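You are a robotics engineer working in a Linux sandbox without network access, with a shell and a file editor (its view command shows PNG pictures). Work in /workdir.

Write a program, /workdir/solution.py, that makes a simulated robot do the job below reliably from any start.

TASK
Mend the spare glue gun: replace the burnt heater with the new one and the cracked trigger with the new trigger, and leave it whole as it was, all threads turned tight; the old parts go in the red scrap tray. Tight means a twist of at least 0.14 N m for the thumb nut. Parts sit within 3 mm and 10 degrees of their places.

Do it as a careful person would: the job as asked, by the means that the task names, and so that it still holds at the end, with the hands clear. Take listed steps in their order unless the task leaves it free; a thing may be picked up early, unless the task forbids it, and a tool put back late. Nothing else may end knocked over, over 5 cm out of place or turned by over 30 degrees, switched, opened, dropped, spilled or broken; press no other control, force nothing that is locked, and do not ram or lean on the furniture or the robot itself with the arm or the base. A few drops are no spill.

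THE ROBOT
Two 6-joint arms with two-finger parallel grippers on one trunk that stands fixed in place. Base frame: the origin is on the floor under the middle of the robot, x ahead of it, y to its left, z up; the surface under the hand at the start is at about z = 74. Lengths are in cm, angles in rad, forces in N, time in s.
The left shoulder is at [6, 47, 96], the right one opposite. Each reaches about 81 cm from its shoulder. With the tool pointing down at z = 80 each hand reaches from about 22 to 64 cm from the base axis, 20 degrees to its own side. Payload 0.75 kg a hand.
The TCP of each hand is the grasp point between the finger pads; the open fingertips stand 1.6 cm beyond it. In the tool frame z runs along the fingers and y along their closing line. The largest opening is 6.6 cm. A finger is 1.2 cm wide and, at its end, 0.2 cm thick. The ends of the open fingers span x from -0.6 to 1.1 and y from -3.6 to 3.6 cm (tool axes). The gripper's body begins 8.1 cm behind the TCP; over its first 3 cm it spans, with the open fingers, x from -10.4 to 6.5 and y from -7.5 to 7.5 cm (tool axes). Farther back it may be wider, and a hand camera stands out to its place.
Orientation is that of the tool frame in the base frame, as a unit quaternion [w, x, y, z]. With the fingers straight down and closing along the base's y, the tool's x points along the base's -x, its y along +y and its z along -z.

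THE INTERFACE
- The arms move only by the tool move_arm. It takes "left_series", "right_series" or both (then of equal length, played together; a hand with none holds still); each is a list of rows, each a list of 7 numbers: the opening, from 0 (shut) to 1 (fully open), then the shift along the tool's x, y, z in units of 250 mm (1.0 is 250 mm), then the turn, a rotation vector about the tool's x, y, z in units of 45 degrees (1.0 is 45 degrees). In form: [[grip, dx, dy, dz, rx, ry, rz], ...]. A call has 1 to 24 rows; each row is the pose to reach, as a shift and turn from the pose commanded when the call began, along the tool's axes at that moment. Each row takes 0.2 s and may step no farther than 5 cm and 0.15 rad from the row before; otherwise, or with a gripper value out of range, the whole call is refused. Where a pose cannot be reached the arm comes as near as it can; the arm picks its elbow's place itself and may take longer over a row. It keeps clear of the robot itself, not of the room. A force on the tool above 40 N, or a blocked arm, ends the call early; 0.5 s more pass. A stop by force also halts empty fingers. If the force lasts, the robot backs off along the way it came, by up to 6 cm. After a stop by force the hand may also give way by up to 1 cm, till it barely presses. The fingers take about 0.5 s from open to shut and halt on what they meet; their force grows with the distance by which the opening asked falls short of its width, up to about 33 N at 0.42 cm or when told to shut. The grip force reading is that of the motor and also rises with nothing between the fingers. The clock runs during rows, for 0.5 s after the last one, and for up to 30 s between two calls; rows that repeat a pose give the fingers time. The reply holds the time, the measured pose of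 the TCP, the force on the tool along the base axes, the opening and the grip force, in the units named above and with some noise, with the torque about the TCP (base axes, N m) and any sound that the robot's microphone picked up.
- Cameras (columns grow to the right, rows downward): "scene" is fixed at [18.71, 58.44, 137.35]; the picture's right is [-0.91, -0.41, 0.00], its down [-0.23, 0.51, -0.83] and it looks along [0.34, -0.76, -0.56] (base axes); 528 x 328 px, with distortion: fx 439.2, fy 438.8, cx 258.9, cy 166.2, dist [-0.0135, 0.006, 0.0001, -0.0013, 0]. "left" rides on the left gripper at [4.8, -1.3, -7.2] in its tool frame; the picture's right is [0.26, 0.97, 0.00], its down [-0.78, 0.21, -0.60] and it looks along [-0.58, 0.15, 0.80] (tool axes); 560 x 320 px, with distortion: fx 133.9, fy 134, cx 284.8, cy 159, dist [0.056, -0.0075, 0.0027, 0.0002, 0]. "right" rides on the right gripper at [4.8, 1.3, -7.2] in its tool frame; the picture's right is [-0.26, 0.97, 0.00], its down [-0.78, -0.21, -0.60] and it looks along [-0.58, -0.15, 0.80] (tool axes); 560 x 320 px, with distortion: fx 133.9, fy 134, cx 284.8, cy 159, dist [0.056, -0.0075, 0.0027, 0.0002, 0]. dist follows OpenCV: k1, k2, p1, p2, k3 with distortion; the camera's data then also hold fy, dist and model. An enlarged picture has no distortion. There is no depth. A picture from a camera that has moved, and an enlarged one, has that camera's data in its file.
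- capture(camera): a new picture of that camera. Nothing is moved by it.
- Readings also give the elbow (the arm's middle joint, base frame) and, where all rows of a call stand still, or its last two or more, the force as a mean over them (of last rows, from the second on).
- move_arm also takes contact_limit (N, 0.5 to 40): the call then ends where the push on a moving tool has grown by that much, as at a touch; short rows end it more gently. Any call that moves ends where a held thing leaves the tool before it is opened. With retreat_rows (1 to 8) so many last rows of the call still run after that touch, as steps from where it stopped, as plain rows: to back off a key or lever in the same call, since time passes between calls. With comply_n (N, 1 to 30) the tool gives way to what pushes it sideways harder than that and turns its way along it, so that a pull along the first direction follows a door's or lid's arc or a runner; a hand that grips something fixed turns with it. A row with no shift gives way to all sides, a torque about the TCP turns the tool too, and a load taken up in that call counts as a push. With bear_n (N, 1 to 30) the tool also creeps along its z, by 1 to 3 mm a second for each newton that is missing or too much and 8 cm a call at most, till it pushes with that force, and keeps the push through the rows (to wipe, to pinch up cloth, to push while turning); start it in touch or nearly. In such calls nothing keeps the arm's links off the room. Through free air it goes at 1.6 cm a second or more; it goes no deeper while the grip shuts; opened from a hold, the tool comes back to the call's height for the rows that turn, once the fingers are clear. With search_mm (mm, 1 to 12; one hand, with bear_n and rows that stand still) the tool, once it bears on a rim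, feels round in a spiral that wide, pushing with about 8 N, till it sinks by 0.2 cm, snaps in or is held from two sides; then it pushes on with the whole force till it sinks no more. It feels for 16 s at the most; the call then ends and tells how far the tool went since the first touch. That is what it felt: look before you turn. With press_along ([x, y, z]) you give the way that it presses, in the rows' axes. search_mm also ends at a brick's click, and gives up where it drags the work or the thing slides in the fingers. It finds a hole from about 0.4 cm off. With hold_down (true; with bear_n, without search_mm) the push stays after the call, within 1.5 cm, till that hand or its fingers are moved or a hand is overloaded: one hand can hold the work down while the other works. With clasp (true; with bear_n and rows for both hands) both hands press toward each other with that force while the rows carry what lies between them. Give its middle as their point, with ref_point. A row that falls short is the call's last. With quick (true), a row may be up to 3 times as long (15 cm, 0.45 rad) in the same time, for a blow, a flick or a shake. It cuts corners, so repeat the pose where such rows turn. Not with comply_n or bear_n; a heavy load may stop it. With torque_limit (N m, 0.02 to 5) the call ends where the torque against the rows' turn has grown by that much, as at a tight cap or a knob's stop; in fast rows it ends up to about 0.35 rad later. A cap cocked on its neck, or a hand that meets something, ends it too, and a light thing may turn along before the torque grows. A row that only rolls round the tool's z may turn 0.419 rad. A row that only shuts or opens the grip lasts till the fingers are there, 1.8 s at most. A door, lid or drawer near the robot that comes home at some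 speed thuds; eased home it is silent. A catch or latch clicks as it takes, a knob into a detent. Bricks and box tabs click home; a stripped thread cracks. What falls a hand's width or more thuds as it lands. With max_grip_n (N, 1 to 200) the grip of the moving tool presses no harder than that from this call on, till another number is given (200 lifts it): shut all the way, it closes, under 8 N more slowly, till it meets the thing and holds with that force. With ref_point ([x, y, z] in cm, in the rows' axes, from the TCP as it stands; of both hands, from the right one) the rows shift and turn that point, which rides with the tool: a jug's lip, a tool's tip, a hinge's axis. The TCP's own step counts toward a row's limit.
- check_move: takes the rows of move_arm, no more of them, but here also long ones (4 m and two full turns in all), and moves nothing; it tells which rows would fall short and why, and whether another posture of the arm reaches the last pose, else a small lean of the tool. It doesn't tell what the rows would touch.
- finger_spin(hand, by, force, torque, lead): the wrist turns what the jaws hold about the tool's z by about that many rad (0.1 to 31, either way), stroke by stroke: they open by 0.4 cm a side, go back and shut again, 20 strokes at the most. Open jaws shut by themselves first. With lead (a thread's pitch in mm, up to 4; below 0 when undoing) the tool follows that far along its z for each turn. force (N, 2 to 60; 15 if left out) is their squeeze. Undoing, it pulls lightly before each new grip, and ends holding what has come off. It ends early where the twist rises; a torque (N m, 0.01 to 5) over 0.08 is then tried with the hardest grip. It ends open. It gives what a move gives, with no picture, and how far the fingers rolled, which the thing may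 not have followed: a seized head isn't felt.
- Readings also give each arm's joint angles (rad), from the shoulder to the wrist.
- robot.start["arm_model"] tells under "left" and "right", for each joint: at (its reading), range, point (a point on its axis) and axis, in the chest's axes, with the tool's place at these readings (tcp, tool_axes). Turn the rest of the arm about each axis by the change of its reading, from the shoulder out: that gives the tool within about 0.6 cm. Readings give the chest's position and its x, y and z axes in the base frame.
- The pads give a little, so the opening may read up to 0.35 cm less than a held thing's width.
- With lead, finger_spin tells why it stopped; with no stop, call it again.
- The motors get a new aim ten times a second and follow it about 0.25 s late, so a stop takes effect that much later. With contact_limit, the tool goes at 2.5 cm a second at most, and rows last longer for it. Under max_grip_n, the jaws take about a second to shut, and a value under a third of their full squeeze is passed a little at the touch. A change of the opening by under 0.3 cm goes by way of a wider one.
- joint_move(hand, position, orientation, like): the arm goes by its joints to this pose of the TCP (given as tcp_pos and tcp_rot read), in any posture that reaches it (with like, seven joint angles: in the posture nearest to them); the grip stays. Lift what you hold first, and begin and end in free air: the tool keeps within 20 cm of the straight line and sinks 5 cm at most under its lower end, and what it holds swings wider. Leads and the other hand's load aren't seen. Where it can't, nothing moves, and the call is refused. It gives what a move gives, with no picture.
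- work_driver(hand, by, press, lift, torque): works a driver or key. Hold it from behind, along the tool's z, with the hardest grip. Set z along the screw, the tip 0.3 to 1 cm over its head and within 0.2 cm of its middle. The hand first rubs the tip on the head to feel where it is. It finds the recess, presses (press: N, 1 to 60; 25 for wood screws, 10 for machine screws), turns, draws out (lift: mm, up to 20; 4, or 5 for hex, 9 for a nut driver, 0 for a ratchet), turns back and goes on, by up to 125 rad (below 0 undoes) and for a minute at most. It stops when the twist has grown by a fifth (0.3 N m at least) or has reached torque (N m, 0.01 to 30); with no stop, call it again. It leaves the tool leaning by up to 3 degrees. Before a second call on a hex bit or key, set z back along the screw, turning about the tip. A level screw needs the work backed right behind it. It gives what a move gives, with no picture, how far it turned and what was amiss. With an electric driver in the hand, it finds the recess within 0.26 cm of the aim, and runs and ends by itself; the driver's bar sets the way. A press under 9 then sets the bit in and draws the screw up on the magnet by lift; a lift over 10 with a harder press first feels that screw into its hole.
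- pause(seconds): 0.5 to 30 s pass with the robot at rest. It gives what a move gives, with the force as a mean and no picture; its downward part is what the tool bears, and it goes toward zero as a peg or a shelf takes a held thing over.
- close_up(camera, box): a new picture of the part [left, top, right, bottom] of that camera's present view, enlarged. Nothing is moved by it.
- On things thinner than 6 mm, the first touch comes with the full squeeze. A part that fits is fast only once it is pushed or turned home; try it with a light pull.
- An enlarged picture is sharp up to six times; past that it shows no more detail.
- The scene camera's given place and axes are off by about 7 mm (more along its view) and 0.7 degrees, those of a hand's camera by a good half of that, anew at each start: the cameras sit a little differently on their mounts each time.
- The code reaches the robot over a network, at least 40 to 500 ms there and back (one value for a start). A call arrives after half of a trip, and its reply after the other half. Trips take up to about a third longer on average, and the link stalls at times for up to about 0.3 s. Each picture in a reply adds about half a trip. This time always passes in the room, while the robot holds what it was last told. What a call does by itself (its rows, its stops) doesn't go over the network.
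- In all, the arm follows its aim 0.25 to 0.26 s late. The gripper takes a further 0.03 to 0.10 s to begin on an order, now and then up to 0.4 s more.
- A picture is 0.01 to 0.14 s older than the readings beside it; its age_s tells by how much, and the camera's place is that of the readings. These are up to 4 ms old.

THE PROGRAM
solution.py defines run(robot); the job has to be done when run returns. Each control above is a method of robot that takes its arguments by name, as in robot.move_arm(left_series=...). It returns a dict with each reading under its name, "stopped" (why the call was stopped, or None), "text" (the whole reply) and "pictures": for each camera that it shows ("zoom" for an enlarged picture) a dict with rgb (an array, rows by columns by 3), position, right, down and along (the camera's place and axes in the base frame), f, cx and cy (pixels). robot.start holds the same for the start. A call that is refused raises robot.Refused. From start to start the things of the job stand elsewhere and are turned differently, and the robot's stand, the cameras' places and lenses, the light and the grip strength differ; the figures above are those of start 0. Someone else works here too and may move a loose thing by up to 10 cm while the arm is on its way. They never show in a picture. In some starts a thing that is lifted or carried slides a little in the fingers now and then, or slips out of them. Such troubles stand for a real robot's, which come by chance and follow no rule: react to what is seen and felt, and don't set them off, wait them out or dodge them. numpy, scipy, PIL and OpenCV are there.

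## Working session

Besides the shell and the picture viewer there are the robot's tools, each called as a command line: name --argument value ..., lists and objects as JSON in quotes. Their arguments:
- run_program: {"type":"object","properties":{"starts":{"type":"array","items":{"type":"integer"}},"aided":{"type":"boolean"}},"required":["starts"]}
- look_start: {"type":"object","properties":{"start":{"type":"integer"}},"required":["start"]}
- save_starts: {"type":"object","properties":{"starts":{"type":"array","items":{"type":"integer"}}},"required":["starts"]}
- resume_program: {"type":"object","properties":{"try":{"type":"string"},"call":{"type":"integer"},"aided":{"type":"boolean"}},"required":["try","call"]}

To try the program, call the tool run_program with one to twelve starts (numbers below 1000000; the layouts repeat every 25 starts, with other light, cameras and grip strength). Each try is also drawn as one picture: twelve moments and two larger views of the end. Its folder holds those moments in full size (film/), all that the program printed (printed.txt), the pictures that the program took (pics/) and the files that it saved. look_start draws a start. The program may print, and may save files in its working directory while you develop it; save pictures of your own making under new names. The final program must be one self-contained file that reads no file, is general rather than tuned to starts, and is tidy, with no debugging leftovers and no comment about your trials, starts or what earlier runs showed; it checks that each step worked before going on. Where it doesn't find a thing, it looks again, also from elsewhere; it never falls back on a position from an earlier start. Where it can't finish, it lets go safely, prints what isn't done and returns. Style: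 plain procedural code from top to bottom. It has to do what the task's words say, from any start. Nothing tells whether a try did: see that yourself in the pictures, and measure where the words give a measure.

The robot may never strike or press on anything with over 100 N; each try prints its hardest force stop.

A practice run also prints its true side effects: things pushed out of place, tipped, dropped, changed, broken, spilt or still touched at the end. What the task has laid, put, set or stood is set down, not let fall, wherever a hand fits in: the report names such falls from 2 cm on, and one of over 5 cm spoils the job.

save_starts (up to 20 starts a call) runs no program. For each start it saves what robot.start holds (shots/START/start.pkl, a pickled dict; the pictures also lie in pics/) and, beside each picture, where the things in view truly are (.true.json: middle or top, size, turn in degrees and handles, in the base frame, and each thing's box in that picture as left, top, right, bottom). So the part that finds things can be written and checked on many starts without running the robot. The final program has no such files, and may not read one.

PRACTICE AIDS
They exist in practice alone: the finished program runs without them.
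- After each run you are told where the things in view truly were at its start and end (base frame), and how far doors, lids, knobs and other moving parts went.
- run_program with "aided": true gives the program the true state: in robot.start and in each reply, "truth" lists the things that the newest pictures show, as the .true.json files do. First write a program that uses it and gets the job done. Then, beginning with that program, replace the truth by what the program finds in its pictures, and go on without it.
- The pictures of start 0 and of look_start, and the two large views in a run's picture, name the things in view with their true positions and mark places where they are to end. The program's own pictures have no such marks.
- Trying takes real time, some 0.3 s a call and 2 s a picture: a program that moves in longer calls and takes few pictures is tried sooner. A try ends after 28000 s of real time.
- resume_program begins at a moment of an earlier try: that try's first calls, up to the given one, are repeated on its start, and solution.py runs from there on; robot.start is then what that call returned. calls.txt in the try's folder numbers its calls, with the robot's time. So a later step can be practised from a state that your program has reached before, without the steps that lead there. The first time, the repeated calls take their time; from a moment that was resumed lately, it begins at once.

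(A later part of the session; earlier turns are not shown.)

View /workdir/view/a.png

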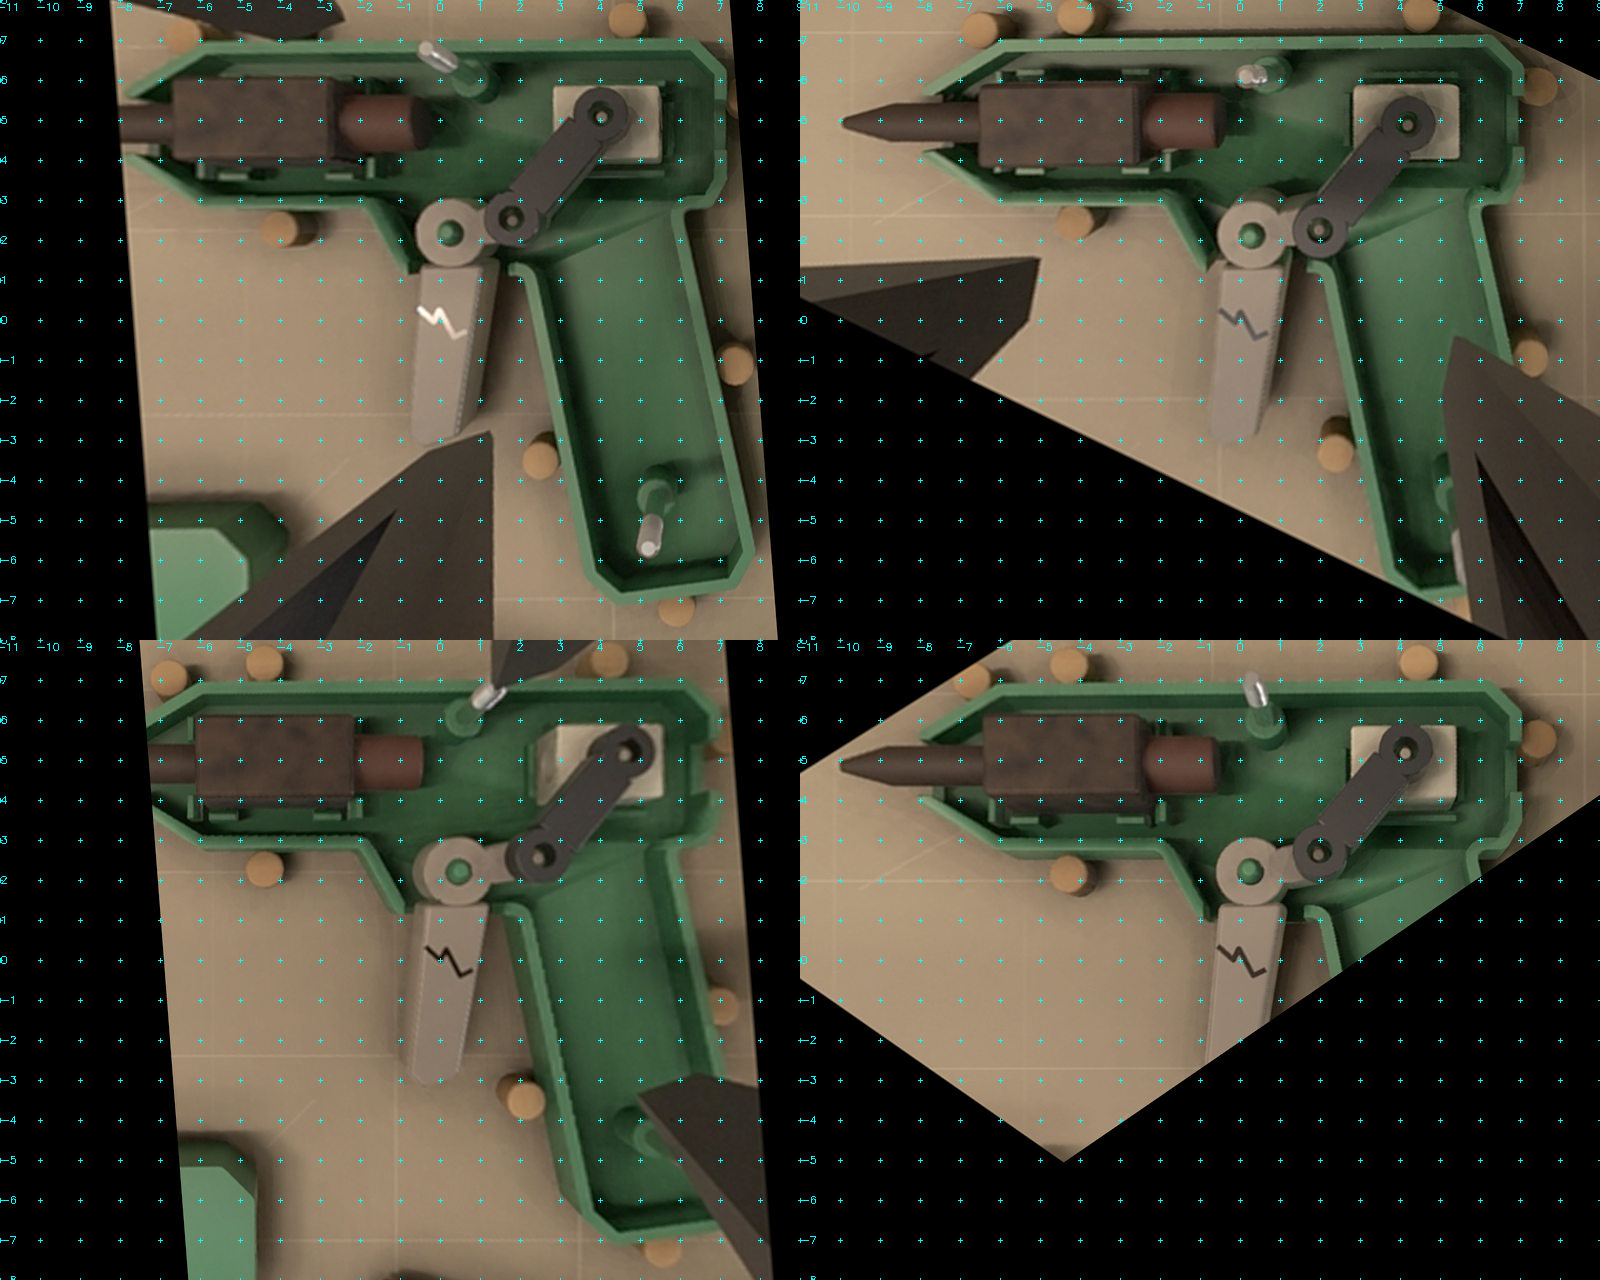

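```bash
cd /workdir && ls -la . src tools runs && wc -l src/* tools/* && cat src/a_geom.py src/b_fit.py
```

```text
.:
total 40
drwxr-xr-x  9 agent agent 4096 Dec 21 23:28 .
drwxr-xr-x 22 root  root  4096 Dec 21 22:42 ..
drwxr-xr-x  2 agent agent 4096 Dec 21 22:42 pics
drwxr-xr-x 26 agent agent 4096 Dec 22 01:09 runs
drwxr-xr-x 27 agent agent 4096 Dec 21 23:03 shots
-rw-r--r--  1 agent agent 2978 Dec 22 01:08 solution.py
drwxr-xr-x  2 agent agent 4096 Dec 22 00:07 src
drwxr-xr-x  3 agent agent 4096 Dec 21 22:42 start0
drwxr-xr-x  3 agent agent 4096 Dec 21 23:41 tools
drwxr-xr-x  2 agent agent 4096 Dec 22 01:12 view

runs:
total 104
drwxr-xr-x 26 agent agent 4096 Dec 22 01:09 .
drwxr-xr-x  9 agent agent 4096 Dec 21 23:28 ..
drwxr-xr-x  4 agent agent 4096 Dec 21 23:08 003_start0
drwxr-xr-x  4 agent agent 4096 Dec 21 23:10 004_start0
drwxr-xr-x  4 agent agent 4096 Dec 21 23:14 005_start0
drwxr-xr-x  4 agent agent 4096 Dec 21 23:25 006_start0
drwxr-xr-x  4 agent agent 4096 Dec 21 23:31 007_start0
drwxr-xr-x  4 agent agent 4096 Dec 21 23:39 008_start0
drwxr-xr-x  4 agent agent 4096 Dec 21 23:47 009_start0
drwxr-xr-x  4 agent agent 4096 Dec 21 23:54 010_start0
drwxr-xr-x  4 agent agent 4096 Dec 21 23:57 011_start0
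drwxr-xr-x  4 agent agent 4096 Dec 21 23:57 011_start1
drwxr-xr-x  4 agent agent 4096 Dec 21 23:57 011_start5
drwxr-xr-x  4 agent agent 4096 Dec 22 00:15 012_start0
drwxr-xr-x  4 agent agent 4096 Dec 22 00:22 013_start1
drwxr-xr-x  4 agent agent 4096 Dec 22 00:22 013_start11
drwxr-xr-x  4 agent agent 4096 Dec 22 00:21 013_start2
drwxr-xr-x  4 agent agent 4096 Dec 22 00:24 013_start3
drwxr-xr-x  4 agent agent 4096 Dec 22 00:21 013_start5
drwxr-xr-x  4 agent agent 4096 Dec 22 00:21 013_start7
drwxr-xr-x  4 agent agent 4096 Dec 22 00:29 014_start1
drwxr-xr-x  4 agent agent 4096 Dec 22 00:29 014_start3
drwxr-xr-x  4 agent agent 4096 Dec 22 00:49 015_start0
drwxr-xr-x  4 agent agent 4096 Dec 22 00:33 015_start1
drwxr-xr-x  4 agent agent 4096 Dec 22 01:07 016_start0
drwxr-xr-x  4 agent agent 4096 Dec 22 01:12 017_start0

src:
total 56
drwxr-xr-x 2 agent agent  4096 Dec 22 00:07 .
drwxr-xr-x 9 agent agent  4096 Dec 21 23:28 ..
-rw-r--r-- 1 agent agent  4620 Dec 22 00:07 a_geom.py
-rw-r--r-- 1 agent agent  8804 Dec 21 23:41 b_fit.py
-rw-r--r-- 1 agent agent  1151 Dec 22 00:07 c_shapes.py
-rw-r--r-- 1 agent agent 13967 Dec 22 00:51 d_arm.py
-rw-r--r-- 1 agent agent  5314 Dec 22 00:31 e_job.py

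tools:
total 48
drwxr-xr-x 3 agent agent 4096 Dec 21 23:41 .
drwxr-xr-x 9 agent agent 4096 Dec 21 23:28 ..
drwxr-xr-x 2 agent agent 4096 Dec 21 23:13 __pycache__
-rw-r--r-- 1 agent agent 5834 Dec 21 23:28 ba.py
-rw-r--r-- 1 agent agent 1671 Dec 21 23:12 common.py
-rw-r--r-- 1 agent agent 2345 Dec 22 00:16 dev.py
-rw-r--r-- 1 agent agent 1469 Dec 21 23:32 dev0.py
-rw-r--r-- 1 agent agent  707 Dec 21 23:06 lay.py
-rw-r--r-- 1 agent agent  847 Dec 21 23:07 lay2.py
-rw-r--r-- 1 agent agent 2886 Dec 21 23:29 m_cover.py
-rw-r--r-- 1 agent agent  520 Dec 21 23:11 mont.py
    148 src/a_geom.py
    173 src/b_fit.py
     14 src/c_shapes.py
    313 src/d_arm.py
    113 src/e_job.py
      0 tools/__pycache__
     96 tools/ba.py
     32 tools/common.py
     41 tools/dev.py
     35 tools/dev0.py
     14 tools/lay.py
     13 tools/lay2.py
     48 tools/m_cover.py
      9 tools/mont.py
   1049 totalwc: tools/__pycache__: Is a directory
```

```bash
cd /workdir && cat src/c_shapes.py src/d_arm.py
```

```text
# ---------------------------------------------------------------- the things' shapes (cm)

TIP = 1.6
PAD = 0.34
FINGER = loft(level([(-2.16, 0.55), (1.93, 0.55), (1.98, 2.51), (-2.16, 2.51)], -4.0), level(rect(-0.155, 0.835, 0, 0.18), TIP), skip=(0,))
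FINGER_BULK = join(loft(level([(-2.26, 0.48), (2.02, 0.48), (2.07, 2.6), (-2.26, 2.6)], -4.0), level(rect(-0.21, 0.89, -0.05, 0.24), TIP + 0.05)),
                   moved(lathe([(0.85, 0.5), (0.85, 2.6)], 2.44, 4.75, n=12), pose(R=rot([-np.pi / 2, 0, 0]))))
OUTLINE = np.array([[-7.97, 4.07], [-5.98, 2.86], [-1.93, 2.85], [-0.956, 1.15], [2.08, 1.13], [3.623, -6.47], [4.44, -7.171], [7.406, -6.781], [7.951, -5.863], [6.094, 2.8], [6.832, 2.828], [7.25, 3.553], [7.243, 6.276], [6.42, 7.06], [-5.95, 7.05], [-7.96, 5.85]])
STUDS = np.array([[.75, 6.15], [5.45, -4.45]])
COVER = join(prism(OUTLINE, 1.45, 2.9, skip=(0,)), mark(rect(-5.801, -0.928, 4.042, 5.903), 2.91))
SHELL = prism(OUTLINE, 0, 1.45, skip=(1,))
NUT = join(lathe([(1.0, 0), (1.0, 1.15)], n=32, skip=(0,)), mark(ring(0.25), 1.15))
NUT_SEAT = 2.92
GUN = join(COVER, SHELL, *[moved(NUT, pose((*stud, NUT_SEAT))) for stud in STUDS])
# ---------------------------------------------------------------- arms

JOINTS = [0, 1, 3, 4, 5, 6]
FULL_OPENING = 6.64
DOWN = np.diag([-1.0, 1.0, -1.0])
# Friction: by how much each joint's aim must lead it (rad) to turn it down and up its range, and the least turn worth asking for.
LEAD = np.array([[-0.002, -0.041, -0.013, -0.002, -0.008, -0.005], [0.002, -0.008, 0.005, 0.002, 0.002, 0.005]])
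LEAST_TURN = np.array([0.0005, 0.0007, 0.0025, 0.0015, 0.0015, 0.004])


class Trouble(Exception):
    """A step that could not be done."""


def square(axes):
    u, _, v = np.linalg.svd(np.array(axes, float).T)
    return u @ v


def new_hand(robot, name):
    """All that is known of one hand. Its joints and its pose are the readings, corrected by what the pictures show."""
    model, chest = robot.start["arm_model"][name], pose(robot.start["chest position"], square(robot.start["chest axes"]))
    hand = {"robot": robot, "name": name, "side": 1 if name == "left" else -1, "lead": LEAD.copy(), "grip": 1.0, "sent grip": 1.0,
            "zero": np.array(model["at"])[JOINTS], "range": np.array(model["range"])[JOINTS],
            "axes": unit(np.array(model["axis"])[JOINTS]) @ chest[:3, :3].T, "points": apply(chest, np.array(model["point"])[JOINTS]),
            "home": chest @ pose(model["tcp"], square(model["tool_axes"])), "way": np.zeros(6),
            "offsets": np.zeros(6), "base": np.eye(4), "trued": False}
    note(hand, robot.start)
    hand["aim"] = hand["read"]
    hand["lens"] = robot.start["pictures"][name]
    hand["mount"] = hand["given mount"] = inv(hand["read"]) @ camera_pose(hand["lens"])
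    return hand


def camera_pose(pic):
    return pose(pic["position"], square([pic["right"], pic["down"], pic["along"]]))


def locate(hand, read):
    q = inverse(hand, hand["base"] @ read, hand["angles"])
    hand["read"], hand["joints"] = read, (hand["angles"] if q is None else q) + hand["offsets"]
    hand["at"] = forward(hand, hand["joints"])[0]


def note(hand, reply):
    name = hand["name"]
    w, x, y, z = reply[name + "_tcp_rot"]
    hand["angles"] = np.array(reply[name + "_joint angles"])[JOINTS]
    hand["opening"] = reply[name + "_opening"]
    locate(hand, pose(reply[name + "_tcp_pos"], Rotation.from_quat([x, y, z, w]).as_matrix()))
    return reply


def forward(hand, q):
    """The tool's pose at these joint angles, and its rates of change with them."""
    M, lines = hand["base"], []
    for axis, point, R in zip(hand["axes"], hand["points"], rot(hand["axes"] * (q - hand["zero"])[:, None])):
        lines.append((M[:3, :3] @ axis, M[:3, :3] @ point + M[:3, 3]))
        M = M @ about(point, R)
    M = M @ hand["home"]
    axes, points = np.array(lines).transpose(1, 0, 2)
    return M, np.c_[np.cross(axes, M[:3, 3] - points), axes].T


def ways(turns, share=1.0):
    return np.sign(turns) * (np.abs(turns) > share * LEAST_TURN)


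def aim_for(hand, q, way):
    """The pose to command so that the joints, turning these ways (-1, 0 or 1), come to rest at q."""
    low, high = hand["lead"]
    return inv(hand["base"]) @ forward(hand, q - hand["offsets"] + (high + low) / 2 + way * (high - low) / 2)[0]


def inverse(hand, target, q):
    """The joint angles near q that reach a pose, or None."""
    for _ in range(25):
        M, J = forward(hand, q)
        miss = np.r_[target[:3, 3] - M[:3, 3], rotvec(target[:3, :3] @ M[:3, :3].T)]
        if np.abs(miss).max() < 1e-4:
            return q
        step = np.linalg.lstsq(J, miss, rcond=None)[0]
        q = q + step * min(1.0, 0.6 / np.abs(step).max())
        q[2] = max(q[2], 0.25)
    return None


def posture(hand, target):
    """The usual joint angles (elbow up, forearm unrolled) for a pose, or None where it is out of reach."""
    shoulder, elbow, wrist = hand["points"][[1, 2, 4]]
    reach = apply(inv(hand["base"]) @ target @ inv(hand["home"]), wrist) - shoulder
    if norm(reach) > norm(elbow - shoulder) + norm(wrist - elbow) - 0.3:
        return None
    swing = np.arctan2(reach[1], reach[0]) - np.arctan2(*(wrist - shoulder)[1::-1])
    q = np.array([hand["zero"][0] + swing * hand["axes"][0, 2], 0.5, 1.2, 0, 1.3, 0])
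    M, J = forward(hand, q)
    q[5] = np.arctan2(M[:3, 1] @ target[:3, 0], M[:3, 0] @ target[:3, 0]) * np.sign(J[3:, 5] @ M[:3, 2])
    q = inverse(hand, target, q)
    if q is not None:
        q[5] = np.radians(wrap(np.degrees(q[5])))
    return q


def margin(hand, target):
    """How far (rad) the joints are from the ends of their useful ranges at a pose; below 0 if out of reach."""
    q = posture(hand, target)
    if q is None:
        return -1.0
    (low, high), q = hand["range"].T, q - hand["offsets"]
    return min((high - q).min() - 0.05, (q - low).min() - 0.05, (q[2] - 0.45) / 2, (q[4] - 0.3) / 2, 1.3 - abs(q[3]))


def between(A, B, share):
    return pose(A[:3, 3] + share * (B[:3, 3] - A[:3, 3]), A[:3, :3] @ rot(share * rotvec(inv(A) @ B)))


def play(hand, aims, **options):
    """Sends a list of aims, one a row. Returns the last reply."""
    last = hand["aim"]
    steps, hand["sent grip"] = [last] if hand["grip"] != hand["sent grip"] or not aims else [], hand["grip"]
    for aim in aims:
        D = inv(last) @ aim
        only_rolls = norm(D[:3, 3]) + norm(D[:2, 2]) < 1e-6
        count = int(max(norm(D[:3, 3]) / 4.8, norm(rotvec(D)) / (0.41 if only_rolls else 0.145))) + 1
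        steps += [between(last, aim, (k + 1) / count) for k in range(count)]
        last = aim
    for first in range(0, len(steps), 24):
        shifts = [inv(hand["aim"]) @ aim for aim in steps[first:first + 24]]
        rows = [[float(v) for v in (hand["grip"], *D[:3, 3] / 25, *rotvec(D) / (np.pi / 4))] for D in shifts]
        reply = note(hand, hand["robot"].move_arm(**{hand["name"] + "_series": rows}, **options))
        hand["aim"] = steps[first:first + 24][-1]
        if reply["stopped"]:
            hand["aim"] = hand["read"]
            break
    return reply


def follow(hand, poses, bearing_down=False, **options):
    """Moves the tool through poses, each joint's aim leading it by its friction. Bearing down, the shoulder never lifts."""
    path = [hand["joints"]]
    for M in poses:
        path.append(inverse(hand, M, path[-1]))
        if path[-1] is None:
            raise Trouble("a place is out of the %s hand's reach" % hand["name"])
    aims = []
    for before, q in zip(path, path[1:]):
        way = ways(q - before, 1 / len(poses))
        way[1] = max(way[1], 0.5) if bearing_down else way[1]
        if not aims and way[1] != hand["way"][1]:
            aims.append(aim_for(hand, before, 0.8 * way))
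        aims.append(aim_for(hand, q, way))
    reply = play(hand, aims + aims[-1:], **options)
    hand["way"] = way
    return reply


def move(hand, target, step=3.0, **options):
    """Moves the tool in a straight line to a pose."""
    D = inv(hand["at"]) @ target
    count = int(max(norm(D[:3, 3]) / step, norm(rotvec(D)) / 0.13)) + 1
    return follow(hand, [between(hand["at"], target, (k + 1) / count) for k in range(count)], **options)


def learn(hand, goal, gain=0.6):
    """Corrects the leads by what the joints fell short in a move through free air."""
    change = np.clip(gain * (goal - hand["joints"]), -0.008, 0.008) * np.abs(hand["way"])
    hand["lead"] = hand["lead"] + change * [np.where(hand["way"] < 0, 1, 0.3), np.where(hand["way"] > 0, 1, 0.3)]
    middle, half = hand["lead"].mean(0), np.clip(np.diff(hand["lead"], axis=0)[0], 0.4 * (LEAD[1] - LEAD[0]), 2.5 * (LEAD[1] - LEAD[0])) / 2
    hand["lead"] = np.array([middle - half, middle + half])


def aim_joints(hand, q, way):
    aim = aim_for(hand, q, way)
    like = np.insert(inverse(hand, hand["base"] @ aim, q - hand["offsets"]), 2, 0)
    x, y, z, w = Rotation.from_matrix(aim[:3, :3]).as_quat()
    try:
        reply = note(hand, hand["robot"].joint_move(hand=hand["name"], position=aim[:3, 3].tolist(), orientation=[w, x, y, z], like=like.tolist()))
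        hand["aim"] = hand["read"] if reply["stopped"] else aim
    except hand["robot"].Refused as refusal:
        print("   refused", refusal)
        reply = play(hand, [aim, aim])
    hand["way"] = way
    return reply


def glide(hand, target, free=True, straight=False):
    """A short, exact move. A straight one first takes up the joints' friction; a free one teaches it."""
    goal = inverse(hand, target, hand["joints"])
    if goal is None:
        raise Trouble("a place is out of the %s hand's reach" % hand["name"])
    way = ways(goal - hand["joints"])
    if straight and way[1] != hand["way"][1]:
        aim_joints(hand, hand["joints"], 0.8 * way)
    reply = aim_joints(hand, goal, way)
    if free and not reply["stopped"]:
        learn(hand, goal)
    return reply


def reach_pose(hand, target, tolerance=0.06, tries=3):
    """Glides through free air until the readings show the pose."""
    for _ in range(tries):
        if glide(hand, target)["stopped"]:
            return False
        miss = target[:3, 3] - hand["at"][:3, 3]
        if norm(miss[:2]) < tolerance and abs(miss[2]) < 1.5 * tolerance:
            break
    return True


def travel(hand, target):
    """Goes to a pose through free air, all joints turning evenly after the wrist has rolled."""
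    goal = posture(hand, target)
    if goal is None:
        raise Trouble("a place is out of the %s hand's reach" % hand["name"])
    way = ways(goal - hand["joints"])
    start, aims = hand["joints"].copy(), []
    roll = np.degrees(goal[5] - start[5] - goal[0] + start[0])
    if abs(roll) > 30 and abs(start[5] + np.radians(roll)) < 3.0:
        count = int(abs(roll) / 23) + 1
        aims = [hand["aim"] @ flat(yaw=roll * (k + 1) / count) for k in range(count)]
        start[5] += np.radians(roll)
    D = inv(forward(hand, start)[0]) @ target
    count = int(max(norm(D[:3, 3]) / 4.0, norm(rotvec(D)) / 0.125, abs(goal[5] - start[5]) / 0.3)) + 1
    aims += [aim_for(hand, start + (goal - start) * (k + 1) / count, way) for k in range(count)]
    reply = play(hand, aims + aims[-1:])
    hand["way"] = way
    if not reply["stopped"]:
        learn(hand, goal, 0.2)
    return reply


def ask_opening(hand, width):
    """The fingers go to this opening before the next move."""
    hand["grip"] = float(np.clip(width / FULL_OPENING, 0, 1))


def set_opening(hand, width, **options):
    ask_opening(hand, width)
    return play(hand, [], **options)


def tool_down(yaw, lean=0.0, toward=0.0):
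    """The tool's axes, pointing down with the camera on the side opposite to yaw, and leaning in a direction (degrees)."""
    a = np.radians(toward)
    return rot(np.radians(lean) * np.array([np.sin(a), -np.cos(a), 0])) @ rot([0, 0, np.radians(yaw)]) @ DOWN


def bearing(hand, point):
    d = np.asarray(point)[:2] - hand["points"][1, :2]
    return np.degrees(np.arctan2(d[1], d[0]))


# ---------------------------------------------------------------- hand cameras

def finger_triangles(opening):
    return np.vstack([moved(FINGER_BULK, pose((0, s * opening / 2, 0), np.diag([1, s, 1.0])))["tris"] for s in (1, -1)])


def placed(hand, pic):
    """Adds to a picture of a hand camera where the tool, the camera and the fingers are."""
    locate(hand, camera_pose(pic) @ inv(hand["given mount"]))
    pic["tool"], pic["pose"] = hand["at"], hand["at"] @ hand["mount"]
    pic["fingers"] = apply(inv(hand["mount"]), finger_triangles(hand["opening"]))
    return pic


def wide_view(hand):
    return placed(hand, hand["robot"].capture(camera=hand["name"])["pictures"][hand["name"]])


def close_view(hand, points):
    """An enlarged picture that just holds these points."""
    height, width = hand["lens"]["rgb"].shape[:2]
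    uv = pixels(hand["lens"], apply(inv(hand["at"] @ hand["mount"]), points))
    low, high = np.clip(uv.min(0), 0, (width, height)), np.clip(uv.max(0), 0, (width, height))
    half = np.array([width, height]) / 2 * np.clip(((high - low) / (width, height)).max(), 1 / 6, 0.7)
    middle = np.clip((low + high) / 2, half, (width, height) - half)
    box = [int(round(v)) for v in (*(middle - half), *(middle + half))]
    return placed(hand, hand["robot"].close_up(camera=hand["name"], box=box)["pictures"]["zoom"])


def around(point, radius):
    return np.asarray(point) + radius * np.vstack([np.eye(3), -np.eye(3)])


def find_mount(hand):
    """Finds where the camera truly sits, from the open fingers in its picture."""
    pair = join(*[moved(FINGER, pose((0, s * hand["opening"] / 2, 0), np.diag([1, s, 1.0]))) for s in (1, -1)])
    pic = close_view(hand, apply(hand["at"], [(x, y, z) for x in (-1.5, 1.5) for y in (-4.6, 4.6) for z in (0, 2.4)]))
    pic["fingers"] = pic["fingers"][:0]
    tries = [fit([pic], pair, pic["tool"] @ pose((0, 0, z)), (0.6, 0.6, 0.6, 0.3, 0.3, 0.3), span=1.2, reach=16) for z in (-0.3, 0.4, 1.1)]
    tool, score = max(tries, key=lambda t: t[1])
    if score > 0.55:
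        hand["mount"] = inv(tool) @ pic["pose"]
    return score > 0.55


def true_up(hand, views, guess):
    """Finds the joints' offsets and the camera's place from views (joint angles, pose in the camera's axes) of one level thing.

    Returns the thing's pose and how far the views still disagree (cm)."""
    def misses(x):
        thing, mount = inv(flat(*x[12:])), nudged(np.eye(4), x[6:12]) @ hand["mount"]
        gaps = [thing @ forward(hand, q + x[:6])[0] @ mount @ seen for q, seen in views]
        gaps = [np.r_[D[:3, 3] / 0.04, rotvec(D) / 0.003] for D in gaps]
        return np.r_[np.concatenate(gaps), x[:6] / [0.002, 0.05, 0.05, 0.05, 0.05, 0.05], x[6:12] / [0.05, 0.03, 0.15, 0.005, 0.005, 0.005]]

    result = least_squares(misses, np.r_[np.zeros(12), guess[:3, 3], yaw_of(guess)], x_scale="jac", loss="soft_l1", f_scale=2.0)
    hand["offsets"] = hand["offsets"] + result.x[:6]
    hand["mount"] = nudged(np.eye(4), result.x[6:12]) @ hand["mount"]
    locate(hand, hand["read"])
    return flat(*result.x[12:]), 0.04 * np.sqrt(np.mean(result.fun[:6 * len(views)] ** 2))
```

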